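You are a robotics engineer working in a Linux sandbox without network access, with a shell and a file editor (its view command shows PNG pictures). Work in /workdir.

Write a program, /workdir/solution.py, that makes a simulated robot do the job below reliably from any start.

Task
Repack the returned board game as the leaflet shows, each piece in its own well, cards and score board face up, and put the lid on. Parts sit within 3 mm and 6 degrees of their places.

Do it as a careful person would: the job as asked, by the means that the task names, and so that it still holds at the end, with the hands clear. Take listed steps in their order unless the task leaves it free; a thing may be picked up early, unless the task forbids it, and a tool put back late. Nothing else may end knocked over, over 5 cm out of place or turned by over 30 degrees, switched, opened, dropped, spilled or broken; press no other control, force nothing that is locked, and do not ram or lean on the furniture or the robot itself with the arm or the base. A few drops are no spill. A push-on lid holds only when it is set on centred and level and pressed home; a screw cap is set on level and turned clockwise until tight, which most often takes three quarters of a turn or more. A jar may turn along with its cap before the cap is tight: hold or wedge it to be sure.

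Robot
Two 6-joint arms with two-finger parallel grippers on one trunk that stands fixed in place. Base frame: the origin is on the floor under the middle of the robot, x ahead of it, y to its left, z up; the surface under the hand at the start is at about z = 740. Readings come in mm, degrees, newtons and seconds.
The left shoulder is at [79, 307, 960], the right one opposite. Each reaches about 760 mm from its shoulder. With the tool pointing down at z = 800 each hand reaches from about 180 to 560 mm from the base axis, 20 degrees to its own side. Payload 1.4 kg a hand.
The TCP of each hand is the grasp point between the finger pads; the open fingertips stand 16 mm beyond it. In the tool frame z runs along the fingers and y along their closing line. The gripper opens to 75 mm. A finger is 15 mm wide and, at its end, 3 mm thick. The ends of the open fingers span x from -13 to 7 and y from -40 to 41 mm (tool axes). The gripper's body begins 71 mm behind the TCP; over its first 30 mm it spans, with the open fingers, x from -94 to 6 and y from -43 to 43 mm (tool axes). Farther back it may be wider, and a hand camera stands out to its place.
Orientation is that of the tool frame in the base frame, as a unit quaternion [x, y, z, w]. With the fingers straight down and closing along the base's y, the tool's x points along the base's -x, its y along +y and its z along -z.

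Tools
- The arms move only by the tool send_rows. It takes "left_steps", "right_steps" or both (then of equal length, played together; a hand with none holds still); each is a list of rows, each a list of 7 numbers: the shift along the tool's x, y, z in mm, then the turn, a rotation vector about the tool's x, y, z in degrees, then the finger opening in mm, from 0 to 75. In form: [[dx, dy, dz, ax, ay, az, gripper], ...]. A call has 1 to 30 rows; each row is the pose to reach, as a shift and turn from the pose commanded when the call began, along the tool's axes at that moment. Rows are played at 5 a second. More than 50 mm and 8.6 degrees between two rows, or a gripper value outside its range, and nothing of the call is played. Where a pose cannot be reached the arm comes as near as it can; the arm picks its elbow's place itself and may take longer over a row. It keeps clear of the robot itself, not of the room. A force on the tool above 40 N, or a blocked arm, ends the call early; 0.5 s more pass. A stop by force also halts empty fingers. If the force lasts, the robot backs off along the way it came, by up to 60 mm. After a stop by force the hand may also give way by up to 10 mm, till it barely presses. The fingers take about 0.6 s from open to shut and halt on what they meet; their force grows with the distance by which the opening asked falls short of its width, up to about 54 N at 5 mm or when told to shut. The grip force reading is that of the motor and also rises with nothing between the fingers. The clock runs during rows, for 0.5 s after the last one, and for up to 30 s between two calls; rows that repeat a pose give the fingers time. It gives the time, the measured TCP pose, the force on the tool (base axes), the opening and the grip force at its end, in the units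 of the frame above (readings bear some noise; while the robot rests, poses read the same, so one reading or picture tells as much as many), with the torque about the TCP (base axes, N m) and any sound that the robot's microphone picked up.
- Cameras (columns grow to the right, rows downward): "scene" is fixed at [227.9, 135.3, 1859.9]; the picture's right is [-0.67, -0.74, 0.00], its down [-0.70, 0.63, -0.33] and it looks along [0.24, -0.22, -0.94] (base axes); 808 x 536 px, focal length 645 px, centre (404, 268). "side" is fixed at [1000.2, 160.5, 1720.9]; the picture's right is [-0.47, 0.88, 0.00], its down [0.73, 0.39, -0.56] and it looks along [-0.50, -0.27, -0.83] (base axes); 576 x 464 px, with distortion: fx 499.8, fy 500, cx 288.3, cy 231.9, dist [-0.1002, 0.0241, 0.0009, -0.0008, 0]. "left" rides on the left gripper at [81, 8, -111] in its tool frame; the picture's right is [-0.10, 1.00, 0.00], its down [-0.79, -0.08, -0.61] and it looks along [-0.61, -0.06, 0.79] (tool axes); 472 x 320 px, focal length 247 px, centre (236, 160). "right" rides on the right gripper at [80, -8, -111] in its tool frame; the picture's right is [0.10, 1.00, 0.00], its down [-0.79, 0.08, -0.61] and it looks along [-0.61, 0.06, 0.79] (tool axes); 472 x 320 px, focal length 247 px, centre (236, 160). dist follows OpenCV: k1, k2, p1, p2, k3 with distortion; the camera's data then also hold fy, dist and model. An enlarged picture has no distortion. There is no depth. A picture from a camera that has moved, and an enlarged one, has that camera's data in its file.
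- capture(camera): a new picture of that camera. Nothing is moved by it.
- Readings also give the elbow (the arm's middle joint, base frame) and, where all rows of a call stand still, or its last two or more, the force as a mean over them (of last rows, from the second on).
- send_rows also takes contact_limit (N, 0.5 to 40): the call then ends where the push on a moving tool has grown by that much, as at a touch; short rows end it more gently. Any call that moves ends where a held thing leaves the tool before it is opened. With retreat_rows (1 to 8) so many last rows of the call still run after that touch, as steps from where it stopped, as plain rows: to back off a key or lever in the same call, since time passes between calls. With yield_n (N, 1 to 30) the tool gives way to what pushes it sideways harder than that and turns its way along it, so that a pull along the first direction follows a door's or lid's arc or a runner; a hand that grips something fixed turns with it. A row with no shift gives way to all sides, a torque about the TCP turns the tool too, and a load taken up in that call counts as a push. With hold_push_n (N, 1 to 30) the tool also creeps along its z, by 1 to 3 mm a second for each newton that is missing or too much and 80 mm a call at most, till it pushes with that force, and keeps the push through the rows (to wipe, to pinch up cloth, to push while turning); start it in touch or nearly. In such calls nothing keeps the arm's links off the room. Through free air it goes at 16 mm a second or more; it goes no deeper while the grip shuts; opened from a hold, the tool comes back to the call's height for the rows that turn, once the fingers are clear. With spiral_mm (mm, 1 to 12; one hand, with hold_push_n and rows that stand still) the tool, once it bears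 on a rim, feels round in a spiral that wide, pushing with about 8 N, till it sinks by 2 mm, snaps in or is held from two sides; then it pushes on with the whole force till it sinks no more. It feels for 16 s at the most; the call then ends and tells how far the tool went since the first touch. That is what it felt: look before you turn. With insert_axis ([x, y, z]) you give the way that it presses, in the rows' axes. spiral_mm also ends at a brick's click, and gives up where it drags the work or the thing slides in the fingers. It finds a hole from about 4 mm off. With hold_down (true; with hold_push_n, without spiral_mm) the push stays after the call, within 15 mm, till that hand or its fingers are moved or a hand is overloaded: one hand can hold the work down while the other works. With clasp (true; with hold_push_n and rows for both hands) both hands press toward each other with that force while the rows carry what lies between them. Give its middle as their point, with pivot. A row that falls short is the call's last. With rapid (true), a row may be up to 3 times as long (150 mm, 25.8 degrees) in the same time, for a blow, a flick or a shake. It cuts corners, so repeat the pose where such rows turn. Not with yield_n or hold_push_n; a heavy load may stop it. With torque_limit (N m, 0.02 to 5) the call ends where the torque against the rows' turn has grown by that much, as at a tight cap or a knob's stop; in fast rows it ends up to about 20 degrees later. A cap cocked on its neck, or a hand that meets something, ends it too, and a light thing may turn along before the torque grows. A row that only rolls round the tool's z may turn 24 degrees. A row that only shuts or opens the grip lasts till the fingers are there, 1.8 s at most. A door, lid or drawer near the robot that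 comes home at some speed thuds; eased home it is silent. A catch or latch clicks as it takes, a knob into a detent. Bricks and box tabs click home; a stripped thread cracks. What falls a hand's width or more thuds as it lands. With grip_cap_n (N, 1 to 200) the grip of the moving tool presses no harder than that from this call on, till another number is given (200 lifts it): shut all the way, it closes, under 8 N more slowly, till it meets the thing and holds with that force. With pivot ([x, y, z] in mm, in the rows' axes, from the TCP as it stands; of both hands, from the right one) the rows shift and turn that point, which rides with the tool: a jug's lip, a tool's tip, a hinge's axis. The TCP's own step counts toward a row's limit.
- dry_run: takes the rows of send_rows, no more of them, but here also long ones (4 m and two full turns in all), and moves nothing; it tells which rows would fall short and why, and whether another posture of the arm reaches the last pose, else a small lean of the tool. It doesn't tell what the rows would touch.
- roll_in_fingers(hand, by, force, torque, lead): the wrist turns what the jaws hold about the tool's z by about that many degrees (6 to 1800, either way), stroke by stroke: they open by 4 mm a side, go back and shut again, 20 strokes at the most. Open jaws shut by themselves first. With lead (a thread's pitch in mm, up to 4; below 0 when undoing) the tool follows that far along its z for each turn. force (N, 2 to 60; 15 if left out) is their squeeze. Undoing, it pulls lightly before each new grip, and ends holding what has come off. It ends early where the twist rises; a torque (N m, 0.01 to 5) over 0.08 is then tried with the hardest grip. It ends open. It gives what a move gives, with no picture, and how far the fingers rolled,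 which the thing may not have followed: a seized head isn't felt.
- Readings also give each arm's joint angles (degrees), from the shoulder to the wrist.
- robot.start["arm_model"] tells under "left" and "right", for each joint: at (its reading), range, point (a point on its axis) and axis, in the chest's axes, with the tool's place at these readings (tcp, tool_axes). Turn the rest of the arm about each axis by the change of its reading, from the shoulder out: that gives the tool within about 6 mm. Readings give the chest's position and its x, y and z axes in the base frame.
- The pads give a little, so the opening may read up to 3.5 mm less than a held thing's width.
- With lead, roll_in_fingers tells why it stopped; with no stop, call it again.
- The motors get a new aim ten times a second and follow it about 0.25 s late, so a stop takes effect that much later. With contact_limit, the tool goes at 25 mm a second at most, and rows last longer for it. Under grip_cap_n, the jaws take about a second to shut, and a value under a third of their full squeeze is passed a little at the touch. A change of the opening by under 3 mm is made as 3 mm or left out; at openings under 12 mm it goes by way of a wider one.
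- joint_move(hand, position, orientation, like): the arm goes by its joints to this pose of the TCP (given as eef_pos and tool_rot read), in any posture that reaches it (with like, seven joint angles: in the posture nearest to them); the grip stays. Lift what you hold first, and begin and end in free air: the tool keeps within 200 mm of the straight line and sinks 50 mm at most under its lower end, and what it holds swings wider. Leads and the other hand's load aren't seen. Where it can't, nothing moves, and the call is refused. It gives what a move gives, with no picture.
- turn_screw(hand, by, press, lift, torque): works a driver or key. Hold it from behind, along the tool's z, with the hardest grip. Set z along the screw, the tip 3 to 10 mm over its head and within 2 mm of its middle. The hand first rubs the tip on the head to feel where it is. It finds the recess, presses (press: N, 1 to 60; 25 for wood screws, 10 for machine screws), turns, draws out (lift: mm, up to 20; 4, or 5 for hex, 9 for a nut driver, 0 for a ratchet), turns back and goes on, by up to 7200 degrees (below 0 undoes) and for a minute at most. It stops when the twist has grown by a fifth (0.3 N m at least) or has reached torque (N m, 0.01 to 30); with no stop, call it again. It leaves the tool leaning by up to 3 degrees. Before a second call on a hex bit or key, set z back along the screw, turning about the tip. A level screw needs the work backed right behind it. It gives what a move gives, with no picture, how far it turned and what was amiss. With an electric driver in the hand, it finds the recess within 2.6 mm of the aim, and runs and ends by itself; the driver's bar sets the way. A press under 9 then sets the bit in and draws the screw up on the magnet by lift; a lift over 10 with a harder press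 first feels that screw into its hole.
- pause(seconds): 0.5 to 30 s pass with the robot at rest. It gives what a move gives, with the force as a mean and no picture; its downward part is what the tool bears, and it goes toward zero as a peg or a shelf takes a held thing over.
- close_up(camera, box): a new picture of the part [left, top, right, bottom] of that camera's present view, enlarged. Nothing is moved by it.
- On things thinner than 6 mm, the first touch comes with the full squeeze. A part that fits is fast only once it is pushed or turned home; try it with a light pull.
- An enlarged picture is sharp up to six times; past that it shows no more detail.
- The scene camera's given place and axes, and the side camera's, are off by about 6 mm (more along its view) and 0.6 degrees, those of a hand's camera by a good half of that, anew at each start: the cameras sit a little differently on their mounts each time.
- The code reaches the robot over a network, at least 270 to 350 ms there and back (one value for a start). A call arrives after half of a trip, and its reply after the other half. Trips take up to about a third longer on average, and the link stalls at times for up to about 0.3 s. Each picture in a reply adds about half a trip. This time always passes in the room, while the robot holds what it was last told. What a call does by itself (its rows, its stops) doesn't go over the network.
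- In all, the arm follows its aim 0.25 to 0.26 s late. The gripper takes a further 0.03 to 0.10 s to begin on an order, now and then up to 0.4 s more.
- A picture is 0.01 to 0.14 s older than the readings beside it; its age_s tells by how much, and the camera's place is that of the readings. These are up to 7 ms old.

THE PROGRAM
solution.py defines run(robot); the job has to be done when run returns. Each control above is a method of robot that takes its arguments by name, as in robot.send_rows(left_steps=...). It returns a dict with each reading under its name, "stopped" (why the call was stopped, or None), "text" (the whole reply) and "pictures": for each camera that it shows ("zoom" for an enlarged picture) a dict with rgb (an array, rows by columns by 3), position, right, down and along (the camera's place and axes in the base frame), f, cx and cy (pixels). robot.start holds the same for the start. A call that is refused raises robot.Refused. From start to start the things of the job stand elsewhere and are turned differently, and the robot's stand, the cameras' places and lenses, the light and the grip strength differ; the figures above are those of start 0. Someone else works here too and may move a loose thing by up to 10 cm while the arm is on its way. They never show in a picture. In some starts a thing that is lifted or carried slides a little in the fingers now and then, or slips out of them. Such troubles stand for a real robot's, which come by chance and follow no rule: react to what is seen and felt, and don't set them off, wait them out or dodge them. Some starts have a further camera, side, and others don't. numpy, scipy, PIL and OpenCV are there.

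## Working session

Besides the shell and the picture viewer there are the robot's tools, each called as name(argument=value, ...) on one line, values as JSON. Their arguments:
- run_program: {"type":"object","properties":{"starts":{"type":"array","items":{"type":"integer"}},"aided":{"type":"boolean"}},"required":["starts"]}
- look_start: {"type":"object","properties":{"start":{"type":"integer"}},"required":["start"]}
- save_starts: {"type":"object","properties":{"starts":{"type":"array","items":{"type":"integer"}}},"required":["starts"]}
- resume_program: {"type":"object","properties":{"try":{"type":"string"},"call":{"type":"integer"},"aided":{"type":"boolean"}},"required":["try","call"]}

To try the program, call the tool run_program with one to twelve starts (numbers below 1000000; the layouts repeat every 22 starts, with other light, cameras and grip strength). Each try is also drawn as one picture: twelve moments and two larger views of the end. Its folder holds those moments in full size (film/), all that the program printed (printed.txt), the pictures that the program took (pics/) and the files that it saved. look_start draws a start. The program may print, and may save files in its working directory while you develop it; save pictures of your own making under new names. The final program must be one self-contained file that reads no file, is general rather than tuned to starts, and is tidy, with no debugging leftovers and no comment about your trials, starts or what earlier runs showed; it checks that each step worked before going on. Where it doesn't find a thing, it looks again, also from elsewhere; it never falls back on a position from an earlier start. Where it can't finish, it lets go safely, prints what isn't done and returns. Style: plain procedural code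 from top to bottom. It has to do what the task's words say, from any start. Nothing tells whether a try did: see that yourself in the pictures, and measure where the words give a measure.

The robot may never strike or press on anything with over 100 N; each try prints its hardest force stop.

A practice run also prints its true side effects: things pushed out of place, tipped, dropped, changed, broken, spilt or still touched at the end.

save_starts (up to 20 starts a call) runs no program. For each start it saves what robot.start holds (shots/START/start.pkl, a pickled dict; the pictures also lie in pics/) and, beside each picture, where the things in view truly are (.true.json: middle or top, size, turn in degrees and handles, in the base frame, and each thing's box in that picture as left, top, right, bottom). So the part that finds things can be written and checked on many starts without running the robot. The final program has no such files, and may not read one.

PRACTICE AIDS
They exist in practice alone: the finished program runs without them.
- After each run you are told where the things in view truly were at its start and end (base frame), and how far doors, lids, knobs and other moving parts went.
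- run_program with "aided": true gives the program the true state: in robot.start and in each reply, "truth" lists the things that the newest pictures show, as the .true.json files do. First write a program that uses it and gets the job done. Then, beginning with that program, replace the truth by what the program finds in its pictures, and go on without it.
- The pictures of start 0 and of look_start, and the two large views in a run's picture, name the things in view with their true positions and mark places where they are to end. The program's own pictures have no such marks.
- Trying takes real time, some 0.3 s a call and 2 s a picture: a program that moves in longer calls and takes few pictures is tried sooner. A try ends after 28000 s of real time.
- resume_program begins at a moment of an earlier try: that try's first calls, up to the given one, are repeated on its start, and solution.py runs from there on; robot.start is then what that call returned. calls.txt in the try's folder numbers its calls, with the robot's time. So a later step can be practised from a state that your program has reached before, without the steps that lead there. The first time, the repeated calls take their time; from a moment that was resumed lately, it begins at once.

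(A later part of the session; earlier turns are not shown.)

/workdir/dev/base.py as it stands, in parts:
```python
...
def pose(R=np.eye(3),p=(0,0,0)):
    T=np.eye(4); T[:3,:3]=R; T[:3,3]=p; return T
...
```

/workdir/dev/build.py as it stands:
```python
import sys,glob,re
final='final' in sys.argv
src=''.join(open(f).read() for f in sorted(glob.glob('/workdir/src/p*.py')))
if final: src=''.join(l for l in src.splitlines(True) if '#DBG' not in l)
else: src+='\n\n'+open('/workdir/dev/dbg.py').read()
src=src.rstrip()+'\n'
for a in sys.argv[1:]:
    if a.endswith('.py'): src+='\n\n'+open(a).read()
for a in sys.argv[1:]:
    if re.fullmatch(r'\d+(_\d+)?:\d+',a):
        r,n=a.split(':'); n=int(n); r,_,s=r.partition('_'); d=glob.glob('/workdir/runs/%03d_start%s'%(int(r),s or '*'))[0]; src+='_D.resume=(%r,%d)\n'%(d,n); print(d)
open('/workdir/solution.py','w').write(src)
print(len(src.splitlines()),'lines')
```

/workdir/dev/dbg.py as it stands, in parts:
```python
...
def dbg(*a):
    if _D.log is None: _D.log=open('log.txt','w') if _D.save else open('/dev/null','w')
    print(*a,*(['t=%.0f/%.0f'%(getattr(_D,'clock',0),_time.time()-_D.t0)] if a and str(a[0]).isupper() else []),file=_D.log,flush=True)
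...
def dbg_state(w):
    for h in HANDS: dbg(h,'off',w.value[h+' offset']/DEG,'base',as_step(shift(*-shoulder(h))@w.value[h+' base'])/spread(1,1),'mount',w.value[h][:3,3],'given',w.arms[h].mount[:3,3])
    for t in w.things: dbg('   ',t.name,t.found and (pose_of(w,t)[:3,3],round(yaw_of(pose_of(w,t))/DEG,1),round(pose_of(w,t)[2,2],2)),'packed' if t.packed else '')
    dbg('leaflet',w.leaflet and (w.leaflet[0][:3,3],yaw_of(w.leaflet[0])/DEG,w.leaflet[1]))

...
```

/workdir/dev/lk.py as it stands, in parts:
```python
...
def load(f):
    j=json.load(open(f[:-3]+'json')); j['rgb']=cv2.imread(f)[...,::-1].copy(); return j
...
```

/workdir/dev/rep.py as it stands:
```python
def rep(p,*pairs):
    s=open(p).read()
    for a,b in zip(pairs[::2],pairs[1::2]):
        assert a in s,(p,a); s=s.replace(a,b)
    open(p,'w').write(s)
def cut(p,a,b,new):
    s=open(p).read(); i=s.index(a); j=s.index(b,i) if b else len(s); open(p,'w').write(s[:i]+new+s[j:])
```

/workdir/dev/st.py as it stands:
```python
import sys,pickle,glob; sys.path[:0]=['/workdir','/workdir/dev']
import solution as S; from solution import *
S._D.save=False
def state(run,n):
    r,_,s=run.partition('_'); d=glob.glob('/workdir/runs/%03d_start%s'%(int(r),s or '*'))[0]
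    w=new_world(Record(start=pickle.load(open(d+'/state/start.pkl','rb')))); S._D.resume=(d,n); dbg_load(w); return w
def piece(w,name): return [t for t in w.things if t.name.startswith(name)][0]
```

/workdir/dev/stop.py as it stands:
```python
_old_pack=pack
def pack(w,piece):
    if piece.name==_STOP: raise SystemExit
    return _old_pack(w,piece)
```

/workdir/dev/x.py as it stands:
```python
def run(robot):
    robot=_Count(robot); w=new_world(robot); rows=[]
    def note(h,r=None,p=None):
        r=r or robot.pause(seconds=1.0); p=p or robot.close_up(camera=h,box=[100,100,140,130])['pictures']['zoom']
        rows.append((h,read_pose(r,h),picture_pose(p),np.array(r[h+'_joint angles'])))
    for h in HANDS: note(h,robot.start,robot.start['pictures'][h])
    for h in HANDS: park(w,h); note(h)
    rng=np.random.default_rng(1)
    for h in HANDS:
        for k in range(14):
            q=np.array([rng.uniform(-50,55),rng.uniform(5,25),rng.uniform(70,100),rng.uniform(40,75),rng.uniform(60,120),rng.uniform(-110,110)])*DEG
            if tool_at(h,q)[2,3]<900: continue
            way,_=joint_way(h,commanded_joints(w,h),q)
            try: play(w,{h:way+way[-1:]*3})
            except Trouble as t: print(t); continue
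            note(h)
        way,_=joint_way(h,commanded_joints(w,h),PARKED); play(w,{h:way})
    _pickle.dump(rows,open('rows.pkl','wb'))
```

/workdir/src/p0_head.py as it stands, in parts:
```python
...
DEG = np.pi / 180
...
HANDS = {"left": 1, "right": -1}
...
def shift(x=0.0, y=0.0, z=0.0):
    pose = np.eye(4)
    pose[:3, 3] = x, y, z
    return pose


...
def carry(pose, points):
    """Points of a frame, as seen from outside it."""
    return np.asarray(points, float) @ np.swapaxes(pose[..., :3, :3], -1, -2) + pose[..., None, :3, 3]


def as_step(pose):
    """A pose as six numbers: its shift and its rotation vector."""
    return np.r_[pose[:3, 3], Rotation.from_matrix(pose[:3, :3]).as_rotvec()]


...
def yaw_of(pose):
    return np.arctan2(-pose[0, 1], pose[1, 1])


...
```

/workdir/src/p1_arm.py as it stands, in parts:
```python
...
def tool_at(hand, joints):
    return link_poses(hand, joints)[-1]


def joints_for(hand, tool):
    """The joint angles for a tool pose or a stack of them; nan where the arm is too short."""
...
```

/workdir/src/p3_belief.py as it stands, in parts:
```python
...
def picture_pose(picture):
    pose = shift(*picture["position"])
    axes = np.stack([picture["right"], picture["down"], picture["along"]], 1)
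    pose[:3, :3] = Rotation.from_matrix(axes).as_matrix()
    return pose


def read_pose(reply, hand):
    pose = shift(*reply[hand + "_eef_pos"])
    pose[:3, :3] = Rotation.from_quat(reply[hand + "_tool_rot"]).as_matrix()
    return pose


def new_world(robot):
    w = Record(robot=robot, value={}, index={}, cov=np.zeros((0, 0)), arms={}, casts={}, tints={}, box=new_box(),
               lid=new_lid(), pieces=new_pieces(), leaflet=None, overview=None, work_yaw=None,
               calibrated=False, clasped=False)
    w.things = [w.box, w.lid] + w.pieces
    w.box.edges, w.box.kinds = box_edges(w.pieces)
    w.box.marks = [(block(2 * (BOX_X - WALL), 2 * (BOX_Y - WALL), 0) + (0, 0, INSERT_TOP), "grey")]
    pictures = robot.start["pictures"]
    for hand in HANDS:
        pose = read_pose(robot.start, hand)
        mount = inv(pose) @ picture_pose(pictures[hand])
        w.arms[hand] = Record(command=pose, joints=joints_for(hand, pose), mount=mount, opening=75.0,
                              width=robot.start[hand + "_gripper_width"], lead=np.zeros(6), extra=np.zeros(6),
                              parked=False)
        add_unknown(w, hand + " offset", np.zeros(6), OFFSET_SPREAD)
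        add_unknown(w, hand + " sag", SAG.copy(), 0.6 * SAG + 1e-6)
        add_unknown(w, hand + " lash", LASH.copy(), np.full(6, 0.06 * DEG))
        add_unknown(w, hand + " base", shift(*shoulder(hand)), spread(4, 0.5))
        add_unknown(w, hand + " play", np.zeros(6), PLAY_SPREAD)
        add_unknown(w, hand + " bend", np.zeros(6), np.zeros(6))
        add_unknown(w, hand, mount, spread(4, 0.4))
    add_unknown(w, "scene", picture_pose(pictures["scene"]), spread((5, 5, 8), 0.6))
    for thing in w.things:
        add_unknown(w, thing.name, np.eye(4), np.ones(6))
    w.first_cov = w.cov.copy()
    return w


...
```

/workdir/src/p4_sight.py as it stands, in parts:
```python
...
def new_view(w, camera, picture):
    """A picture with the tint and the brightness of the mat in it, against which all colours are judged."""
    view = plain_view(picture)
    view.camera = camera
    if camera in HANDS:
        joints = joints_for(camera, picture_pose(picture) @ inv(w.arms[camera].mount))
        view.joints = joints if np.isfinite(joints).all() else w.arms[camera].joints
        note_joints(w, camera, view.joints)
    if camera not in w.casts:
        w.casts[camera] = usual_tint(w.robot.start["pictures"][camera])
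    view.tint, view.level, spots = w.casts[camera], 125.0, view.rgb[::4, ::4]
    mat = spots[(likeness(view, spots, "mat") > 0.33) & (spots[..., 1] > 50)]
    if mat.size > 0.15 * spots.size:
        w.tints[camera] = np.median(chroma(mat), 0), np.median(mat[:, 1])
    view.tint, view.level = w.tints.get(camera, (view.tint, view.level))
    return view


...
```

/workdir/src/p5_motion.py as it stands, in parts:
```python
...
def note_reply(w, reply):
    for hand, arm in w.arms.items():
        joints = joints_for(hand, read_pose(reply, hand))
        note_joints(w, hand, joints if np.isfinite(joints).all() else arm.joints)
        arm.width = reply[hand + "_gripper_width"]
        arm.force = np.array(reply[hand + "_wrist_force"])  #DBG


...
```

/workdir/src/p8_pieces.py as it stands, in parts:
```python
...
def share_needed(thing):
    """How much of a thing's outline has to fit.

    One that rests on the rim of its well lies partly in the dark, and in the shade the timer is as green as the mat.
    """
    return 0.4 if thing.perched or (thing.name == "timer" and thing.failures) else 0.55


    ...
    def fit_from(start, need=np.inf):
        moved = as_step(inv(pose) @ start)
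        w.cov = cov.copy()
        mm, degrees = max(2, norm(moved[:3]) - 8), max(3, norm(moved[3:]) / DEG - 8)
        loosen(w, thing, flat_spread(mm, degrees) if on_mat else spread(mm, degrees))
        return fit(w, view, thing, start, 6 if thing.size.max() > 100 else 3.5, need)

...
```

run_program(starts=[41,110])

```text
start 41: the program ran to its end; ended at 207 s after 92 calls; force stops 0; side effects: none; picture: runs/076_start41/film.png
truly, at the start (base frame, mm): blue game box middle [339.0, -118.0, 764.0], turned -173.0 degrees; game pawn middle [448.0, 172.0, 756.0], turned -150.0 degrees; game pawn middle [597.0, 327.0, 756.0], turned -147.0 degrees; game pawn middle [444.0, 124.0, 756.0], turned 117.0 degrees; game pawn middle [396.0, 225.0, 756.0], turned 13.0 degrees; game die middle [548.0, 208.0, 749.0], turned 66.0 degrees; game die middle [376.0, 41.0, 749.0], turned 79.0 degrees; sand timer middle [533.0, 57.0, 775.0], turned 150.0 degrees; token tub middle [510.0, -24.0, 753.0], turned -28.0 degrees; card pack middle [607.0, 10.0, 749.0], turned 171.0 degrees; card pack middle [599.0, -144.0, 749.0], turned -172.0 degrees; score board middle [519.0, -262.0, 746.0], turned -171.0 degrees; picture lid middle [652.0, -454.0, 756.0], turned -85.0 degrees
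truly, at the end (base frame, mm): blue game box middle [339.0, -118.0, 764.0], turned -173.0 degrees; game pawn middle [448.0, 172.0, 756.0], turned -150.0 degrees; game pawn middle [597.0, 327.0, 756.0], turned -147.0 degrees; game pawn middle [444.0, 124.0, 756.0], turned 117.0 degrees; game pawn middle [396.0, 225.0, 756.0], turned 13.0 degrees; game die middle [548.0, 208.0, 749.0], turned 66.0 degrees; game die middle [376.0, 41.0, 749.0], turned 79.0 degrees; sand timer middle [533.0, 57.0, 775.0], turned 150.0 degrees; token tub middle [510.0, -24.0, 753.0], turned -28.0 degrees; card pack middle [607.0, 10.0, 749.0], turned 171.0 degrees; card pack middle [599.0, -144.0, 749.0], turned -172.0 degrees; score board middle [519.0, -262.0, 746.0], turned -171.0 degrees; picture lid middle [652.0, -454.0, 756.0], turned -85.0 degrees

start 110: the program ran to its end; ended at 210 s after 92 calls; force stops 0; side effects: none; picture: runs/076_start110/film.png
truly, at the start (base frame, mm): blue game box middle [520.0, -90.0, 764.0], turned -90.0 degrees; game pawn middle [540.0, 180.0, 756.0], turned 149.0 degrees; game pawn middle [454.0, 135.0, 756.0], turned -132.0 degrees; game pawn middle [630.0, 105.0, 756.0], turned -15.0 degrees; game pawn middle [590.0, 267.0, 756.0], turned -69.0 degrees; game die middle [345.0, -62.0, 749.0], turned 5.0 degrees; game die middle [477.0, -233.0, 749.0], turned -30.0 degrees; sand timer middle [536.0, 254.0, 775.0], turned -60.0 degrees; token tub middle [538.0, 127.0, 753.0], turned 75.0 degrees; card pack middle [653.0, -49.0, 749.0], turned 141.0 degrees; card pack middle [455.0, 295.0, 749.0], turned 108.0 degrees; score board middle [288.0, -284.0, 746.0], turned -58.0 degrees; picture lid middle [549.0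, -427.0, 756.0], turned 106.0 degrees
truly, at the end (base frame, mm): blue game box middle [520.0, -90.0, 764.0], turned -90.0 degrees; game pawn middle [540.0, 180.0, 756.0], turned 149.0 degrees; game pawn middle [454.0, 135.0, 756.0], turned -132.0 degrees; game pawn middle [630.0, 105.0, 756.0], turned -15.0 degrees; game pawn middle [590.0, 267.0, 756.0], turned -69.0 degrees; game die middle [345.0, -62.0, 749.0], turned 5.0 degrees; game die middle [477.0, -233.0, 749.0], turned -30.0 degrees; sand timer middle [536.0, 254.0, 775.0], turned -60.0 degrees; token tub middle [538.0, 127.0, 753.0], turned 75.0 degrees; card pack middle [653.0, -49.0, 749.0], turned 141.0 degrees; card pack middle [455.0, 295.0, 749.0], turned 108.0 degrees; score board middle [288.0, -284.0, 746.0], turned -58.0 degrees; picture lid middle [549.0, -427.0, 756.0], turned 106.0 degrees
```

```bash
cd /workdir/dev; cat > o13.py <<'EOF'
from st import *
for s,h in ((41,'right'),(110,'left')):
    rows=pickle.load(open('/workdir/runs/076_start%d/rows.pkl'%s,'rb'))
    for r in [r for r in rows if r[0]==h][:7]:
        print(s,(r[2][:3,3]-carry(r[1],[(80.43,7.87*HANDS[h],-110.87)])[0]).round(2),(as_step(inv(r[1])@r[2])[3:]/DEG).round(2),round(yaw_of(r[1])/DEG),'read-FK',(r[1]-tool_at(h,r[3][[0,1,3,4,5,6]]*DEG))[:3,3].round(2),r[3])
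EOF
python o13.py
```

```text
41 [ 4.9   0.58 -6.7 ] [-30.65 -27.81  81.15] 0 read-FK [0.37 0.16 0.05] [ 11.5   7.1   0.  100.9  71.7  89.7  11.1]
41 [ 1.71 -4.03 -6.22] [-30.56 -27.64  81.12] -81 read-FK [0.16 0.04 0.02] [-80.1  -4.8   0.   99.9  84.8  90.3   0.5]
41 [ 2.7   5.97 -3.71] [-30.56 -27.73  81.02] 75 read-FK [ 0.42 -0.15  0.57] [ 37.1   6.1   0.   94.9  46.6  82.7 -40.1]
41 [ 5.48  4.76 -1.35] [-30.65 -27.76  81.09] 45 read-FK [-0.28  0.41  0.38] [ 22.4   8.5   0.   82.   41.   75.9 -18.1]
41 [ 5.36 -2.78 -5.28] [-30.63 -27.65  81.2 ] -26 read-FK [-0.01 -0.13 -0.09] [-39.   17.1   0.   81.8  65.   98.6 -15.7]
41 [ 0.52  4.37 -6.07] [-30.52 -27.75  81.15] 106 read-FK [ 0.08  0.09 -0.18] [ 41.1  18.1   0.   94.   52.5  93.1 -66.1]
41 [ 5.85  4.24 -3.45] [-30.67 -27.76  81.05] 14 read-FK [-0.43 -0.06 -0.38] [54.5  9.9  0.  77.8 43.  75.8 57.5]
110 [ 2.28  0.67 -2.37] [-28.52 -31.32  91.77] 0 read-FK [-0.07  0.01 -0.19] [-22.2   6.5   0.  102.   72.   90.2 -21.7]
110 [ 0.67  2.5  -2.63] [-28.47 -31.51  91.79] 79 read-FK [0.31 0.46 0.09] [-80.   -4.9   0.  100.1  84.7  90.3  -0.6]
110 [ 2.4  -0.73 -2.28] [-28.54 -31.26  91.8 ] -22 read-FK [ 0.13 -0.51  0.15] [  3.7  23.8   0.   74.1  73.9  79.2 -16.4]
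110 [ 3.37 -0.47 -0.54] [-28.43 -31.29  91.83] -22 read-FK [-0.28 -0.26  0.03] [ 36.7  13.4   0.   86.5  41.6 104.3   7.9]
110 [ 3.05 -0.39 -0.86] [-28.59 -31.35  91.84] -13 read-FK [ 0.17  0.2  -0.58] [-15.6  20.9   0.   78.2  56.2  68.5 -21.2]
110 [-0.41  2.78 -2.43] [-28.44 -31.45  91.72] 135 read-FK [ 0.32 -0.18 -0.11] [-28.6  10.5   0.   92.4  50.3  88.7 105.3]
110 [ 1.25  0.6  -2.7 ] [-28.54 -31.49  91.7 ] 53 read-FK [-0.36 -0.03 -0.11] [ 51.1  19.3   0.   86.5  49.5  70.5 103.9]
```

```bash
cd /workdir; grep -n "note_reply\|share_needed\|find_again" src/*.py; sed -n 322,357p src/p6_search.py
```

```text
src/p5_motion.py:81:def note_reply(w, reply):
src/p5_motion.py:104:        note_reply(w, reply)
src/p5_motion.py:223:        note_reply(w, w.robot.joint_move(hand=hand, position=pose[:3, 3].tolist(),
src/p8_pieces.py:5:def share_needed(thing):
src/p8_pieces.py:13:def find_again(w, view, thing, reach):
src/p8_pieces.py:30:    return fit_from(max(starts, key=fit_from), share_needed(thing)) >= share_needed(thing)
src/p8_pieces.py:35:    need = share_needed(thing)
src/p8_pieces.py:39:    return fit(w, view, thing, reach=5, need=need) >= need or find_again(w, view, thing, 30)
src/p8_pieces.py:120:    view = not gone and next((view for view in views_of(w, hand, thing, 24) if find_again(w, view, thing, 22)), None)
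src/p8_pieces.py:232:    thing.found = find_again(w, view_of(w, "scene", thing, 50), thing, 45)
                views.append((view, w.arms[hand].lead))
        park(w, hand)
    if len(views) < 4:
        w.box.found = False
        raise Trouble("the hands do not see the box where it was")
    # The first fits began far from the truth, so the same pictures are weighed once more.
    known = {thing.name: pose_of(w, thing) for thing in w.things if thing.found}
    w.cov = w.first_cov.copy()
    for thing in w.things:
        if thing.found:
            suppose(w, thing, known[thing.name], flat_spread(10, 3))
    for view, lead in views:
        note_joints(w, view.camera, view.joints)
        w.arms[view.camera].lead = lead
        fit(w, view, w.box, reach=5, need=0.6)
    for hand in HANDS:
        note_joints(w, hand, PARKED)
        measure_fingers(w, hand)
    fit(w, view_of(w, "scene", w.box, 20), w.box, reach=6, need=0.6)
    w.calibrated = True


def measure_fingers(w, hand):
    """Finds where the camera sits on the hand, from the fingertips in its pictures."""
    for y in (300, 200, 400):
        travel(w, hand, on_table(330, y * HANDS[hand]) @ shift(z=170) @ DOWN)
        shares = []
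        for opening in (70, 30):
            set_fingers(w, hand, opening, 3)
            pieces = hand_pieces(w.arms[hand].width + 0.2)
            tips = new_thing(None, (40, 40, 40), list(zip(pieces, ("dark", "dark", None, None))), holder=hand)
            view = take_close_view(w, hand, carry(tool_pose(w, hand), np.vstack(pieces[:2])), 8)
            shares.append(fit(w, view, tips, reach=9, need=0.7))
        if min(shares) >= 0.7:
            break
    park(w, hand)
```

```bash
cd /workdir; cat > dev/e.py <<'EOF'
from rep import *
rep('src/p3_belief.py',
'''def new_world(robot):''','''def tool_in_picture(arm, picture):
    """The tool's pose, as it would be read, when its camera took a picture.

    The camera's given place is off the readings by a small shift in the base frame. That shift and the camera's place
    on the hand are fitted from all pictures that were taken at rest.
    """
    camera = picture_pose(picture)
    if arm.resting_at is not None:
        slope = np.c_[(camera @ inv(arm.mount))[:3, :3], np.eye(3)]
        arm.sums += slope.T @ np.c_[slope, camera[:3, 3] - arm.resting_at]
        arm.resting_at = None
    arm.mount[:3, 3], off = np.linalg.solve(arm.sums[:, :6], arm.sums[:, 6]).reshape(2, 3)
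    return shift(*-off) @ camera @ inv(arm.mount)


def new_world(robot):''',
'''Record(command=pose, joints=joints_for(hand, pose), mount=mount, opening=75.0,
                              width=robot.start[hand + "_gripper_width"], lead=np.zeros(6), extra=np.zeros(6),
                              parked=False)
''','''Record(command=pose, joints=joints_for(hand, pose), mount=mount.copy(), opening=75.0,
                              width=robot.start[hand + "_gripper_width"], lead=np.zeros(6), extra=np.zeros(6),
                              parked=False, resting_at=pose[:3, 3], sums=np.eye(6, 7) * (0, 0, 0, 0.3, 0.3, 0.3, 0))
        tool_in_picture(w.arms[hand], pictures[hand])
''')
rep('src/p4_sight.py','joints_for(camera, picture_pose(picture) @ inv(w.arms[camera].mount))','joints_for(camera, tool_in_picture(w.arms[camera], picture))')
rep('src/p5_motion.py','''def note_reply(w, reply):
    for hand, arm in w.arms.items():
''','''def note_reply(w, reply, at_rest=False):
    for hand, arm in w.arms.items():
        arm.resting_at = reply[hand + "_eef_pos"] if at_rest else None
''','''        note_reply(w, reply)
        reason''','''        note_reply(w, reply, all(len(way) > 1 and np.allclose(way[-2], way[-1]) for way in ways.values()))
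        reason''')
cut('src/p8_pieces.py','def share_needed','def find_again','''def share_needed(thing):
    """How much of a thing's outline has to fit; one that rests on the rim of its well lies partly in the dark."""
    return 0.4 if thing.perched else 0.55


''')
rep('src/p8_pieces.py','''    return fit_from(max(starts, key=fit_from), share_needed(thing)) >= share_needed(thing)
''','''    # In the shade, the tub and the timer hardly stand out against the mat.
    need = 0.4 if thing.name in ("tub", "timer") else share_needed(thing)
    return fit_from(max(starts, key=fit_from), need) >= need
''')
rep('dev/dbg.py','''    for h in HANDS:
        if h+' bend\'''','''    for h in HANDS:
        if not hasattr(w.arms[h],'sums'):
            a=w.arms[h]; a.sums=np.eye(6,7)*(0,0,0,.3,.3,.3,0); a.resting_at=w.robot.start[h+'_eef_pos']; tool_in_picture(a,w.robot.start['pictures'][h])
        if h+' bend\'''',
''''given',w.arms[h].mount[:3,3])''',''''given',w.arms[h].mount[:3,3],np.linalg.solve(w.arms[h].sums[:,:6],w.arms[h].sums[:,6])[3:])''')
rep('src/p4_sight.py','''        view.joints = joints if''','''        if _rest is not None: dbg("  creep", (tool_at(camera, joints)[:3, 3] - _rest), np.linalg.solve(w.arms[camera].sums[:, :6], w.arms[camera].sums[:, 6])[3:])  #DBG
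        view.joints = joints if''','''        joints = joints_for(camera, tool_in''','''        _rest = w.arms[camera].resting_at  #DBG
        joints = joints_for(camera, tool_in''')
EOF
python dev/e.py; echo "_STOP='blue pawn'" > dev/x.py; python dev/build.py dev/stop.py dev/x.py 72_166:383
```

```text
/workdir/runs/072_start166
2706 lines
```

resume_program(try="072_start166", call=383)

```text
start 166: the program ran to its end; ended at 690 s after 27 calls; force stops 0; side effects: none; picture: runs/077_start166/film.png
truly, at the start (base frame, mm): blue game box middle [384.0, -11.0, 764.0], turned 166.0 degrees; game pawn middle [658.0, 312.0, 756.0], turned -109.0 degrees; game pawn middle [647.0, 402.0, 756.0], turned 10.0 degrees; game pawn middle [334.0, 135.0, 756.0], turned -88.0 degrees; game pawn middle [682.0, 173.0, 756.0], turned -10.0 degrees; game die middle [594.0, -136.0, 749.0], turned -51.0 degrees; game die middle [643.0, -12.0, 749.0], turned 161.0 degrees; sand timer middle [458.0, 416.0, 775.0], turned 70.0 degrees; token tub middle [486.0, 240.0, 753.0], turned 27.0 degrees; card pack middle [568.0, 125.0, 749.0], turned 174.0 degrees; card pack middle [456.0, 333.0, 749.0], turned 114.0 degrees; score board middle [408.0, -259.0, 746.0], turned -114.0 degrees; picture lid middle [586.0, -282.0, 756.0], turned 87.0 degrees
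truly, at the end (base frame, mm): blue game box middle [313.0, -39.0, 764.0], turned 91.0 degrees; game pawn middle [358.0, -123.0, 761.0], turned 163.0 degrees; game pawn middle [356.0, -93.0, 761.0], turned -153.0 degrees; game pawn middle [334.0, 135.0, 756.0], turned -88.0 degrees; game pawn middle [682.0, 173.0, 756.0], turned -10.0 degrees; game die middle [362.0, 43.0, 762.0], turned -89.0 degrees; game die middle [363.0, 6.0, 762.0], turned -180.0 degrees; sand timer middle [330.0, 22.0, 761.0], turned -179.0 degrees; token tub middle [281.0, 39.0, 759.0], turned 43.0 degrees; card pack middle [283.0, -104.0, 763.0], turned 90.0 degrees; card pack middle [282.0, -25.0, 763.0], turned 90.0 degrees; score board middle [408.0, -259.0, 746.0], turned -114.0 degrees; picture lid middle [586.0, -282.0, 756.0], turned 87.0 degrees
```

```bash
cd /workdir; grep "creep\|look\|SEAT" runs/077_start166/log.txt | cut -c1-200; echo "_STOP='blue pawn'" > dev/x.py; grep -n "PACK\|STAGE\|== state" runs/072_start168/log.txt | tail -32 | head -14; python dev/build.py dev/stop.py dev/x.py 72_168:565
```

```text
  creep [0.01 0.25 0.07] [ 0.02 -0.01  0.03]
  creep [ 0.29 -0.09 -0.06] [ 0.01 -0.01  0.01]
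  creep [-0.32  0.21 -0.11] [ 0.01 -0.    0.03]
  creep [ 0.03 -0.12  0.13] [ 0.13 -0.77  0.01]
  creep [ 0.01 -0.08  0.24] [ 0.12 -0.81  0.01]
  creep [-0.13  0.16 -0.1 ] [ 0.1  -0.77  0.02]
  look [0.32 0.61 0.72] [-0.04 -0.02  1.94] [ 0.8 -0.5  2.7]
  creep [ 0.03 -0.24  0.27] [ 0.1  -0.8   0.01]
  look [-0.12  0.43  0.61] [ 0.35  0.79 -6.37] [-4.7  7.   0.8]
  creep [-0.05 -0.07  0.21] [ 0.09 -0.81  0.01]
SEAT red pawn True 0.98 [-0.52  1.65  0.27]  t=689/22
467:PACK red pawn inf None None t=920/631
468:STAGE red pawn 12.0 left [410.  240.  747.6] t=920/632
483:== state 525
484:PACK red pawn inf None None t=950/649
485:STAGE red pawn 12.0 left [410.  240.  747.6] t=950/649
500:== state 545
501:PACK red pawn inf None None t=981/666
502:STAGE red pawn 12.0 left [410.  240.  747.6] t=981/667
517:== state 565
518:PACK red pawn inf None None t=1011/683
519:STAGE red pawn 12.0 left [410.  240.  747.6] t=1011/683
534:== state 585
535:PACK red pawn inf None None t=1041/698
536:STAGE red pawn 12.0 left [410.  240.  747.6] t=1041/699
/workdir/runs/072_start168
2706 lines
```

resume_program(try="072_start168", call=565)

```text
start 168: the program ran to its end; ended at 1126 s after 72 calls; force stops 0; side effects: none; picture: runs/078_start168/film.png
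truly, at the start (base frame, mm): blue game box middle [589.0, 152.0, 764.0], turned 100.0 degrees; game pawn middle [673.0, 381.0, 756.0], turned -62.0 degrees; game pawn middle [456.0, 195.0, 756.0], turned 31.0 degrees; game pawn middle [373.0, 148.0, 756.0], turned -9.0 degrees; game pawn middle [582.0, 348.0, 756.0], turned -162.0 degrees; game die middle [446.0, 537.0, 749.0], turned 12.0 degrees; game die middle [398.0, 268.0, 749.0], turned -174.0 degrees; sand timer middle [483.0, 359.0, 775.0], turned -108.0 degrees; token tub middle [464.0, 412.0, 753.0], turned 169.0 degrees; card pack middle [404.0, 79.0, 749.0], turned -110.0 degrees; card pack middle [297.0, 512.0, 749.0], turned 40.0 degrees; score board middle [290.0, -63.0, 746.0], turned -75.0 degrees; picture lid middle [562.0, -167.0, 756.0], turned -83.0 degrees
truly, at the end (base frame, mm): blue game box middle [314.0, 2.0, 764.0], turned -91.0 degrees; game pawn middle [273.0, 89.0, 761.0], turned 103.0 degrees; game pawn middle [271.0, 58.0, 761.0], turned 159.0 degrees; game pawn middle [404.0, -203.0, 756.0], turned -9.0 degrees; game pawn middle [582.0, 348.0, 756.0], turned -162.0 degrees; game die middle [263.0, -79.0, 762.0], turned -90.0 degrees; game die middle [264.0, -43.0, 762.0], turned 90.0 degrees; sand timer middle [296.0, -60.0, 761.0], turned -2.0 degrees; token tub middle [344.0, -75.0, 759.0], turned -11.0 degrees; card pack middle [348.0, 66.0, 763.0], turned -91.0 degrees; card pack middle [347.0, -13.0, 763.0], turned -91.0 degrees; score board middle [365.0, -400.0, 746.0], turned 60.0 degrees; picture lid middle [562.0, -167.0, 756.0], turned -83.0 degrees
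```

```bash
cd /workdir; python dev/build.py
```

```text
2696 lines
```

run_program(starts=[177,178,179,180,181,182,183,184,185,186,187,188])

```text
start 177: the program ran to its end; ended at 1153 s after 653 calls; force stops 0; side effects: none; picture: runs/079_start177/film.png
truly, at the start (base frame, mm): blue game box middle [589.0, -67.0, 764.0], turned 178.0 degrees; game pawn middle [493.0, 323.0, 756.0], turned -146.0 degrees; game pawn middle [466.0, 66.0, 756.0], turned -167.0 degrees; game pawn middle [551.0, 192.0, 756.0], turned -96.0 degrees; game pawn middle [425.0, 7.0, 756.0], turned 152.0 degrees; game die middle [361.0, -154.0, 749.0], turned -4.0 degrees; game die middle [425.0, -74.0, 749.0], turned -136.0 degrees; sand timer middle [475.0, 167.0, 775.0], turned -161.0 degrees; token tub middle [577.0, 66.0, 753.0], turned 150.0 degrees; card pack middle [542.0, 437.0, 749.0], turned -44.0 degrees; card pack middle [428.0, 227.0, 749.0], turned -173.0 degrees; score board middle [455.0, -331.0, 746.0], turned 73.0 degrees; picture lid middle [681.0, -441.0, 756.0], turned -60.0 degrees
truly, at the end (base frame, mm): blue game box middle [318.0, -8.0, 764.0], turned -90.0 degrees; game pawn middle [274.0, 78.0, 761.0], turned 98.0 degrees; game pawn middle [274.0, 47.0, 761.0], turned 75.0 degrees; game pawn middle [274.0, 16.0, 761.0], turned -37.0 degrees; game pawn middle [274.0, -15.0, 761.0], turned 79.0 degrees; game die middle [268.0, -91.0, 762.0], turned 0.0 degrees; game die middle [268.0, -54.0, 762.0], turned -90.0 degrees; sand timer middle [300.0, -70.0, 761.0], turned 0.0 degrees; token tub middle [349.0, -87.0, 759.0], turned -30.0 degrees; card pack middle [349.0, 56.0, 763.0], turned 90.0 degrees; card pack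 middle [350.0, -23.0, 763.0], turned 90.0 degrees; score board middle [348.0, -8.0, 778.0], turned -90.0 degrees; picture lid middle [318.0, -8.0, 774.0], turned -90.0 degrees
The game is packed and its lid is on.

start 178: the program ran to its end; ended at 1085 s after 658 calls; force stops 0; side effects: none; picture: runs/079_start178/film.png
truly, at the start (base frame, mm): blue game box middle [590.0, -19.0, 764.0], turned 9.0 degrees; game pawn middle [365.0, -33.0, 756.0], turned -90.0 degrees; game pawn middle [364.0, 92.0, 756.0], turned -20.0 degrees; game pawn middle [487.0, 165.0, 756.0], turned -88.0 degrees; game pawn middle [548.0, 345.0, 756.0], turned -122.0 degrees; game die middle [366.0, 153.0, 749.0], turned 139.0 degrees; game die middle [601.0, 190.0, 749.0], turned -24.0 degrees; sand timer middle [640.0, 142.0, 775.0], turned 146.0 degrees; token tub middle [403.0, -158.0, 753.0], turned 50.0 degrees; card pack middle [585.0, 291.0, 749.0], turned -2.0 degrees; card pack middle [283.0, 330.0, 749.0], turned 130.0 degrees; score board middle [360.0, -309.0, 746.0], turned 92.0 degrees; picture lid middle [577.0, -255.0, 756.0], turned -77.0 degrees
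truly, at the end (base frame, mm): blue game box middle [313.0, -5.0, 764.0], turned -87.0 degrees; game pawn middle [265.0, 78.0, 761.0], turned -88.0 degrees; game pawn middle [267.0, 47.0, 761.0], turned -94.0 degrees; game pawn middle [268.0, 16.0, 761.0], turned 140.0 degrees; game pawn middle [269.0, -15.0, 761.0], turned -92.0 degrees; game die middle [266.0, -90.0, 762.0], turned 3.0 degrees; sand timer middle [298.0, -68.0, 761.0], turned 3.0 degrees; token tub middle [347.0, -82.0, 759.0], turned 113.0 degrees; card pack middle [341.0, 60.0, 763.0], turned -87.0 degrees; card pack middle [345.0, -18.0, 763.0], turned 92.0 degrees; score board middle [343.0, -4.0, 778.0], turned -87.0 degrees; picture lid middle [313.0, -5.0, 774.0], turned -87.0 degrees
Trouble: the green pawn is not where it was.
Trouble: the red pawn is not where it was.
Trouble: the second die is not where it was.
The game is packed and its lid is on.

start 179: the program ran to its end; ended at 956 s after 584 calls; force stops 0; side effects: none; picture: runs/079_start179/film.png
truly, at the start (base frame, mm): blue game box middle [338.0, -15.0, 764.0], turned -162.0 degrees; game pawn middle [341.0, 225.0, 756.0], turned 65.0 degrees; game pawn middle [588.0, 23.0, 756.0], turned -6.0 degrees; game pawn middle [435.0, 197.0, 756.0], turned 122.0 degrees; game pawn middle [492.0, 369.0, 756.0], turned 156.0 degrees; game die middle [558.0, 286.0, 749.0], turned 107.0 degrees; game die middle [483.0, 273.0, 749.0], turned 56.0 degrees; sand timer middle [292.0, 355.0, 775.0], turned -19.0 degrees; token tub middle [614.0, 321.0, 753.0], turned 31.0 degrees; card pack middle [656.0, 28.0, 749.0], turned 31.0 degrees; card pack middle [502.0, 445.0, 749.0], turned -164.0 degrees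; score board middle [278.0, -187.0, 746.0], turned 172.0 degrees; picture lid middle [571.0, -168.0, 756.0], turned -87.0 degrees
truly, at the end (base frame, mm): blue game box middle [309.0, -3.0, 764.0], turned -91.0 degrees; game pawn middle [268.0, 84.0, 761.0], turned -41.0 degrees; game pawn middle [267.0, 53.0, 761.0], turned -81.0 degrees; game pawn middle [266.0, 22.0, 761.0], turned 47.0 degrees; game pawn middle [265.0, -9.0, 761.0], turned 80.0 degrees; game die middle [258.0, -83.0, 762.0], turned -1.0 degrees; game die middle [259.0, -48.0, 762.0], turned -1.0 degrees; sand timer middle [291.0, -64.0, 761.0], turned 179.0 degrees; token tub middle [339.0, -81.0, 759.0], turned -45.0 degrees; card pack middle [343.0, 60.0, 763.0], turned 88.0 degrees; card pack middle [340.0, -18.0, 763.0], turned 89.0 degrees; score board middle [340.0, -5.0, 778.0], turned -91.0 degrees; picture lid middle [310.0, -3.0, 774.0], turned -91.0 degrees
The game is packed and its lid is on.

start 180: the program ran to its end; ended at 1104 s after 649 calls; force stops 0; side effects: none; picture: runs/079_start180/film.png
truly, at the start (base frame, mm): blue game box middle [462.0, -142.0, 764.0], turned -175.0 degrees; game pawn middle [605.0, 222.0, 756.0], turned -88.0 degrees; game pawn middle [470.0, 172.0, 756.0], turned 140.0 degrees; game pawn middle [552.0, 95.0, 756.0], turned 69.0 degrees; game pawn middle [525.0, 182.0, 756.0], turned 174.0 degrees; game die middle [679.0, -136.0, 749.0], turned -84.0 degrees; game die middle [629.0, -34.0, 749.0], turned 159.0 degrees; sand timer middle [428.0, 38.0, 775.0], turned 66.0 degrees; token tub middle [291.0, -64.0, 753.0], turned 128.0 degrees; card pack middle [514.0, 288.0, 749.0], turned 63.0 degrees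; card pack middle [335.0, 261.0, 749.0], turned -159.0 degrees; score board middle [392.0, -364.0, 746.0], turned -50.0 degrees; picture lid middle [594.0, -375.0, 756.0], turned -80.0 degrees
truly, at the end (base frame, mm): blue game box middle [314.0, -6.0, 764.0], turned -89.0 degrees; game pawn middle [270.0, 79.0, 761.0], turned 144.0 degrees; game pawn middle [269.0, 48.0, 761.0], turned 66.0 degrees; game pawn middle [270.0, 17.0, 761.0], turned 26.0 degrees; game pawn middle [271.0, -14.0, 761.0], turned -126.0 degrees; game die middle [265.0, -52.0, 762.0], turned 1.0 degrees; game die middle [266.0, -88.0, 762.0], turned 92.0 degrees; sand timer middle [298.0, -67.0, 761.0], turned -179.0 degrees; token tub middle [347.0, -84.0, 759.0], turned -35.0 degrees; card pack middle [344.0, 60.0, 763.0], turned -89.0 degrees; card pack middle [347.0, -18.0, 763.0], turned 91.0 degrees; score board middle [345.0, -5.0, 778.0], turned -88.0 degrees; picture lid middle [315.0, -6.0, 774.0], turned -89.0 degrees
Trouble: the box is not where it was.
The game is packed and its lid is on.

start 181: the program ran to its end; ended at 1061 s after 660 calls; force stops 0; side effects: none; picture: runs/079_start181/film.png
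truly, at the start (base frame, mm): blue game box middle [460.0, 24.0, 764.0], turned -174.0 degrees; game pawn middle [640.0, 165.0, 756.0], turned 39.0 degrees; game pawn middle [556.0, 210.0, 756.0], turned -7.0 degrees; game pawn middle [664.0, 309.0, 756.0], turned 54.0 degrees; game pawn middle [402.0, 300.0, 756.0], turned -106.0 degrees; game die middle [461.0, 216.0, 749.0], turned 132.0 degrees; game die middle [474.0, 167.0, 749.0], turned -23.0 degrees; sand timer middle [591.0, 407.0, 775.0], turned 32.0 degrees; token tub middle [625.0, 224.0, 753.0], turned 102.0 degrees; card pack middle [390.0, 184.0, 749.0], turned 48.0 degrees; card pack middle [533.0, 341.0, 749.0], turned 83.0 degrees; score board middle [352.0, -128.0, 746.0], turned 10.0 degrees; picture lid middle [586.0, -270.0, 756.0], turned -98.0 degrees
truly, at the end (base frame, mm): blue game box middle [324.0, 0.0, 764.0], turned -91.0 degrees; game pawn middle [283.0, 87.0, 761.0], turned -171.0 degrees; game pawn middle [282.0, 56.0, 761.0], turned 65.0 degrees; game pawn middle [281.0, 25.0, 761.0], turned 8.0 degrees; game pawn middle [280.0, -6.0, 761.0], turned -154.0 degrees; game die middle [273.0, -80.0, 762.0], turned 88.0 degrees; game die middle [274.0, -44.0, 762.0], turned 88.0 degrees; sand timer middle [306.0, -62.0, 761.0], turned 179.0 degrees; token tub middle [354.0, -80.0, 759.0], turned 41.0 degrees; card pack middle [357.0, 64.0, 763.0], turned -91.0 degrees; card pack middle [356.0, -14.0, 763.0], turned 89.0 degrees; score board middle [356.0, 0.0, 778.0], turned -91.0 degrees; picture lid middle [325.0, 1.0, 774.0], turned -91.0 degrees
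Trouble: the green pawn is not seen in the fingers.
The game is packed and its lid is on.

start 182: the program ran to its end; ended at 1455 s after 905 calls; force stops 0; side effects: none; picture: runs/079_start182/film.png
truly, at the start (base frame, mm): blue game box middle [372.0, -287.0, 764.0], turned -81.0 degrees; game pawn middle [362.0, -112.0, 756.0], turned -17.0 degrees; game pawn middle [521.0, 123.0, 756.0], turned 120.0 degrees; game pawn middle [503.0, 59.0, 756.0], turned -139.0 degrees; game pawn middle [691.0, 314.0, 756.0], turned 8.0 degrees; game die middle [452.0, 58.0, 749.0], turned 158.0 degrees; game die middle [414.0, 156.0, 749.0], turned 163.0 degrees; sand timer middle [279.0, 95.0, 775.0], turned 60.0 degrees; token tub middle [653.0, -84.0, 753.0], turned 166.0 degrees; card pack middle [540.0, -44.0, 749.0], turned 20.0 degrees; card pack middle [662.0, 228.0, 749.0], turned 80.0 degrees; score board middle [473.0, -489.0, 746.0], turned 175.0 degrees; picture lid middle [716.0, -501.0, 756.0], turned 61.0 degrees
truly, at the end (base frame, mm): blue game box middle [315.0, -42.0, 764.0], turned 90.0 degrees; game pawn middle [357.0, -128.0, 761.0], turned 117.0 degrees; game pawn middle [359.0, -96.0, 761.0], turned -135.0 degrees; game pawn middle [358.0, -64.0, 761.0], turned -168.0 degrees; game pawn middle [359.0, -35.0, 761.0], turned -96.0 degrees; game die middle [365.0, 3.0, 762.0], turned -179.0 degrees; game die middle [364.0, 39.0, 762.0], turned -91.0 degrees; sand timer middle [331.0, 19.0, 761.0], turned 0.0 degrees; token tub middle [283.0, 35.0, 759.0], turned -136.0 degrees; card pack middle [283.0, -107.0, 763.0], turned 90.0 degrees; card pack middle [283.0, -28.0, 763.0], turned -90.0 degrees; score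 board middle [282.0, -42.0, 778.0], turned 90.0 degrees; picture lid middle [316.0, -43.0, 774.0], turned 90.0 degrees
Trouble: the tub is not seen in the fingers.
Trouble: the score board does not lie within its fence.
Trouble: the score board does not lie within its fence.
Trouble: the score board does not lie within its fence.
Trouble: the score board does not lie within its fence.
Trouble: the score board does not lie within its fence.
The game is packed and its lid is on.

start 183: the program ran to its end; ended at 1015 s after 594 calls; force stops 0; side effects: none; picture: runs/079_start183/film.png
truly, at the start (base frame, mm): blue game box middle [580.0, -120.0, 764.0], turned 167.0 degrees; game pawn middle [546.0, 90.0, 756.0], turned 152.0 degrees; game pawn middle [377.0, -43.0, 756.0], turned 109.0 degrees; game pawn middle [434.0, 143.0, 756.0], turned 149.0 degrees; game pawn middle [383.0, 257.0, 756.0], turned -129.0 degrees; game die middle [463.0, 36.0, 749.0], turned 137.0 degrees; game die middle [408.0, -157.0, 749.0], turned -93.0 degrees; sand timer middle [515.0, 17.0, 775.0], turned 14.0 degrees; token tub middle [382.0, 142.0, 753.0], turned 11.0 degrees; card pack middle [662.0, 82.0, 749.0], turned -130.0 degrees; card pack middle [520.0, 385.0, 749.0], turned 15.0 degrees; score board middle [302.0, -349.0, 746.0], turned -73.0 degrees; picture lid middle [579.0, -392.0, 756.0], turned -84.0 degrees
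truly, at the end (base frame, mm): blue game box middle [320.0, -7.0, 764.0], turned -91.0 degrees; game pawn middle [277.0, 79.0, 761.0], turned -135.0 degrees; game pawn middle [277.0, 48.0, 761.0], turned 35.0 degrees; game pawn middle [277.0, 17.0, 761.0], turned 74.0 degrees; game pawn middle [276.0, -14.0, 761.0], turned -174.0 degrees; game die middle [269.0, -52.0, 762.0], turned 89.0 degrees; game die middle [268.0, -89.0, 762.0], turned 179.0 degrees; sand timer middle [302.0, -69.0, 761.0], turned 179.0 degrees; token tub middle [350.0, -84.0, 759.0], turned 25.0 degrees; card pack middle [352.0, 57.0, 763.0], turned 89.0 degrees; card pack middle [351.0, -21.0, 763.0], turned -91.0 degrees; score board middle [351.0, -9.0, 778.0], turned -90.0 degrees; picture lid middle [321.0, -7.0, 774.0], turned -91.0 degrees
The game is packed and its lid is on.

start 184: the program ran to its end; ended at 1244 s after 714 calls; force stops 0; side effects: none; picture: runs/079_start184/film.png
truly, at the start (base frame, mm): blue game box middle [445.0, -60.0, 764.0], turned 97.0 degrees; game pawn middle [583.0, 184.0, 756.0], turned 167.0 degrees; game pawn middle [692.0, -50.0, 756.0], turned 78.0 degrees; game pawn middle [321.0, 244.0, 756.0], turned 61.0 degrees; game pawn middle [550.0, 344.0, 756.0], turned -32.0 degrees; game die middle [561.0, 35.0, 749.0], turned 149.0 degrees; game die middle [499.0, 180.0, 749.0], turned 27.0 degrees; sand timer middle [288.0, -34.0, 775.0], turned -89.0 degrees; token tub middle [601.0, 97.0, 753.0], turned 121.0 degrees; card pack middle [395.0, 155.0, 749.0], turned 148.0 degrees; card pack middle [659.0, 225.0, 749.0], turned -31.0 degrees; score board middle [337.0, -287.0, 746.0], turned -136.0 degrees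; picture lid middle [564.0, -336.0, 756.0], turned -72.0 degrees
truly, at the end (base frame, mm): blue game box middle [323.0, -9.0, 764.0], turned -90.0 degrees; game pawn middle [279.0, 77.0, 761.0], turned -12.0 degrees; game pawn middle [279.0, 45.0, 761.0], turned 152.0 degrees; game pawn middle [279.0, 15.0, 761.0], turned -13.0 degrees; game pawn middle [279.0, -16.0, 761.0], turned 149.0 degrees; game die middle [272.0, -90.0, 762.0], turned 0.0 degrees; game die middle [272.0, -54.0, 762.0], turned 0.0 degrees; sand timer middle [305.0, -70.0, 761.0], turned 0.0 degrees; token tub middle [353.0, -87.0, 759.0], turned -149.0 degrees; card pack middle [354.0, 56.0, 763.0], turned 90.0 degrees; card pack middle [354.0, -22.0, 763.0], turned -90.0 degrees; score board middle [354.0, -9.0, 778.0], turned -90.0 degrees; picture lid middle [323.0, -9.0, 774.0], turned -89.0 degrees
Trouble: the score board has not settled in its well.
The game is packed and its lid is on.

start 185: the program ran to its end; ended at 1172 s after 704 calls; force stops 0; side effects: none; picture: runs/079_start185/film.png
truly, at the start (base frame, mm): blue game box middle [393.0, 31.0, 764.0], turned -175.0 degrees; game pawn middle [367.0, 202.0, 756.0], turned -149.0 degrees; game pawn middle [677.0, -61.0, 756.0], turned 75.0 degrees; game pawn middle [553.0, 308.0, 756.0], turned -80.0 degrees; game pawn middle [510.0, 334.0, 756.0], turned 179.0 degrees; game die middle [613.0, -94.0, 749.0], turned 61.0 degrees; game die middle [550.0, 86.0, 749.0], turned 12.0 degrees; sand timer middle [582.0, 147.0, 775.0], turned -61.0 degrees; token tub middle [648.0, 221.0, 753.0], turned -4.0 degrees; card pack middle [459.0, 256.0, 749.0], turned 21.0 degrees; card pack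 middle [247.0, 327.0, 749.0], turned 78.0 degrees; score board middle [312.0, -215.0, 746.0], turned 1.0 degrees; picture lid middle [582.0, -299.0, 756.0], turned -102.0 degrees
truly, at the end (base frame, mm): blue game box middle [311.0, 0.0, 764.0], turned -92.0 degrees; game pawn middle [270.0, 87.0, 761.0], turned -167.0 degrees; game pawn middle [269.0, 55.0, 761.0], turned 147.0 degrees; game pawn middle [268.0, 25.0, 761.0], turned -53.0 degrees; game pawn middle [267.0, -6.0, 761.0], turned 43.0 degrees; game die middle [259.0, -45.0, 762.0], turned 87.0 degrees; game die middle [258.0, -80.0, 762.0], turned -2.0 degrees; sand timer middle [291.0, -61.0, 761.0], turned 178.0 degrees; token tub middle [339.0, -80.0, 759.0], turned 54.0 degrees; card pack middle [344.0, 63.0, 763.0], turned -92.0 degrees; card pack middle [343.0, -16.0, 763.0], turned -92.0 degrees; score board middle [342.0, 0.0, 778.0], turned -92.0 degrees; picture lid middle [311.0, 0.0, 774.0], turned -92.0 degrees
Trouble: a move ended early: stopped in row 4 (right hand): the held thing left the tool; the commanded pose is now the measured one.
The game is packed and its lid is on.

start 186: the program ran to its end; ended at 1088 s after 653 calls; force stops 0; side effects: none; picture: runs/079_start186/film.png
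truly, at the start (base frame, mm): blue game box middle [470.0, -142.0, 764.0], turned 42.0 degrees; game pawn middle [437.0, 148.0, 756.0], turned 125.0 degrees; game pawn middle [253.0, 137.0, 756.0], turned 3.0 degrees; game pawn middle [513.0, 27.0, 756.0], turned 54.0 degrees; game pawn middle [376.0, 306.0, 756.0], turned -91.0 degrees; game die middle [440.0, 50.0, 749.0], turned 127.0 degrees; game die middle [464.0, 191.0, 749.0], turned 163.0 degrees; sand timer middle [647.0, 234.0, 775.0], turned -30.0 degrees; token tub middle [423.0, 359.0, 753.0], turned 83.0 degrees; card pack middle [664.0, -36.0, 749.0], turned -175.0 degrees; card pack middle [550.0, 179.0, 749.0], turned -80.0 degrees; score board middle [441.0, -396.0, 746.0], turned -76.0 degrees; picture lid middle [704.0, -444.0, 756.0], turned 15.0 degrees
truly, at the end (base frame, mm): blue game box middle [318.0, -5.0, 764.0], turned 90.0 degrees; game pawn middle [361.0, -91.0, 761.0], turned 51.0 degrees; game pawn middle [361.0, -60.0, 761.0], turned 139.0 degrees; game pawn middle [361.0, 3.0, 761.0], turned -179.0 degrees; game die middle [367.0, 77.0, 762.0], turned 180.0 degrees; game die middle [367.0, 41.0, 762.0], turned -90.0 degrees; sand timer middle [334.0, 56.0, 761.0], turned 0.0 degrees; token tub middle [286.0, 73.0, 759.0], turned -111.0 degrees; card pack middle [285.0, -70.0, 763.0], turned -90.0 degrees; card pack middle [286.0, 9.0, 763.0], turned 91.0 degrees; score board middle [285.0, -6.0, 778.0], turned 90.0 degrees; picture lid middle [317.0, -6.0, 774.0], turned 90.0 degrees
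Trouble: the second die is not where it was.
The game is packed and its lid is on.

start 187: the program ran to its end; ended at 1093 s after 663 calls; force stops 0; side effects: none; picture: runs/079_start187/film.png
truly, at the start (base frame, mm): blue game box middle [519.0, 119.0, 764.0], turned 2.0 degrees; game pawn middle [366.0, 105.0, 756.0], turned 101.0 degrees; game pawn middle [589.0, 290.0, 756.0], turned -174.0 degrees; game pawn middle [364.0, 143.0, 756.0], turned -118.0 degrees; game pawn middle [507.0, 432.0, 756.0], turned -82.0 degrees; game die middle [524.0, -22.0, 749.0], turned -171.0 degrees; game die middle [464.0, 2.0, 749.0], turned -99.0 degrees; sand timer middle [663.0, 184.0, 775.0], turned 65.0 degrees; token tub middle [390.0, 310.0, 753.0], turned 86.0 degrees; card pack middle [650.0, 384.0, 749.0], turned 179.0 degrees; card pack middle [691.0, 298.0, 749.0], turned 170.0 degrees; score board middle [460.0, -99.0, 746.0], turned -166.0 degrees; picture lid middle [588.0, -319.0, 756.0], turned -93.0 degrees
truly, at the end (base frame, mm): blue game box middle [321.0, 36.0, 764.0], turned -89.0 degrees; game pawn middle [278.0, 122.0, 761.0], turned 2.0 degrees; game pawn middle [277.0, 91.0, 761.0], turned -128.0 degrees; game pawn middle [278.0, 58.0, 761.0], turned -163.0 degrees; game pawn middle [278.0, 29.0, 761.0], turned 99.0 degrees; sand timer middle [305.0, -25.0, 761.0], turned -180.0 degrees; token tub middle [353.0, -40.0, 759.0], turned 100.0 degrees; card pack middle [353.0, 100.0, 763.0], turned 91.0 degrees; card pack middle [353.0, 22.0, 763.0], turned 91.0 degrees; score board middle [353.0, 35.0, 778.0], turned -89.0 degrees; picture lid middle [322.0, 36.0, 774.0], turned -89.0 degrees
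The game is packed and its lid is on.

start 188: the program ran to its end; ended at 1023 s after 626 calls; force stops 0; side effects: none; picture: runs/079_start188/film.png
truly, at the start (base frame, mm): blue game box middle [384.0, -10.0, 764.0], turned 166.0 degrees; game pawn middle [658.0, 312.0, 756.0], turned -109.0 degrees; game pawn middle [647.0, 402.0, 756.0], turned 10.0 degrees; game pawn middle [334.0, 136.0, 756.0], turned -88.0 degrees; game pawn middle [682.0, 173.0, 756.0], turned -10.0 degrees; game die middle [594.0, -136.0, 749.0], turned -51.0 degrees; game die middle [643.0, -12.0, 749.0], turned 161.0 degrees; sand timer middle [458.0, 417.0, 775.0], turned 70.0 degrees; token tub middle [486.0, 240.0, 753.0], turned 27.0 degrees; card pack middle [568.0, 126.0, 749.0], turned 174.0 degrees; card pack middle [456.0, 333.0, 749.0], turned 114.0 degrees; score board middle [409.0, -259.0, 746.0], turned -114.0 degrees; picture lid middle [586.0, -282.0, 756.0], turned 87.0 degrees
truly, at the end (base frame, mm): blue game box middle [323.0, -43.0, 764.0], turned 91.0 degrees; game pawn middle [366.0, -95.0, 761.0], turned -152.0 degrees; game pawn middle [365.0, -64.0, 761.0], turned -100.0 degrees; game pawn middle [364.0, -33.0, 761.0], turned -97.0 degrees; game die middle [370.0, 41.0, 762.0], turned -89.0 degrees; game die middle [371.0, 4.0, 762.0], turned 92.0 degrees; sand timer middle [337.0, 20.0, 761.0], turned -178.0 degrees; card pack middle [292.0, -107.0, 763.0], turned 92.0 degrees; card pack middle [291.0, -29.0, 763.0], turned 91.0 degrees; score board middle [290.0, -44.0, 778.0], turned 91.0 degrees; picture lid middle [322.0, -43.0, 774.0], turned 92.0 degrees
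The game is packed and its lid is on.
```

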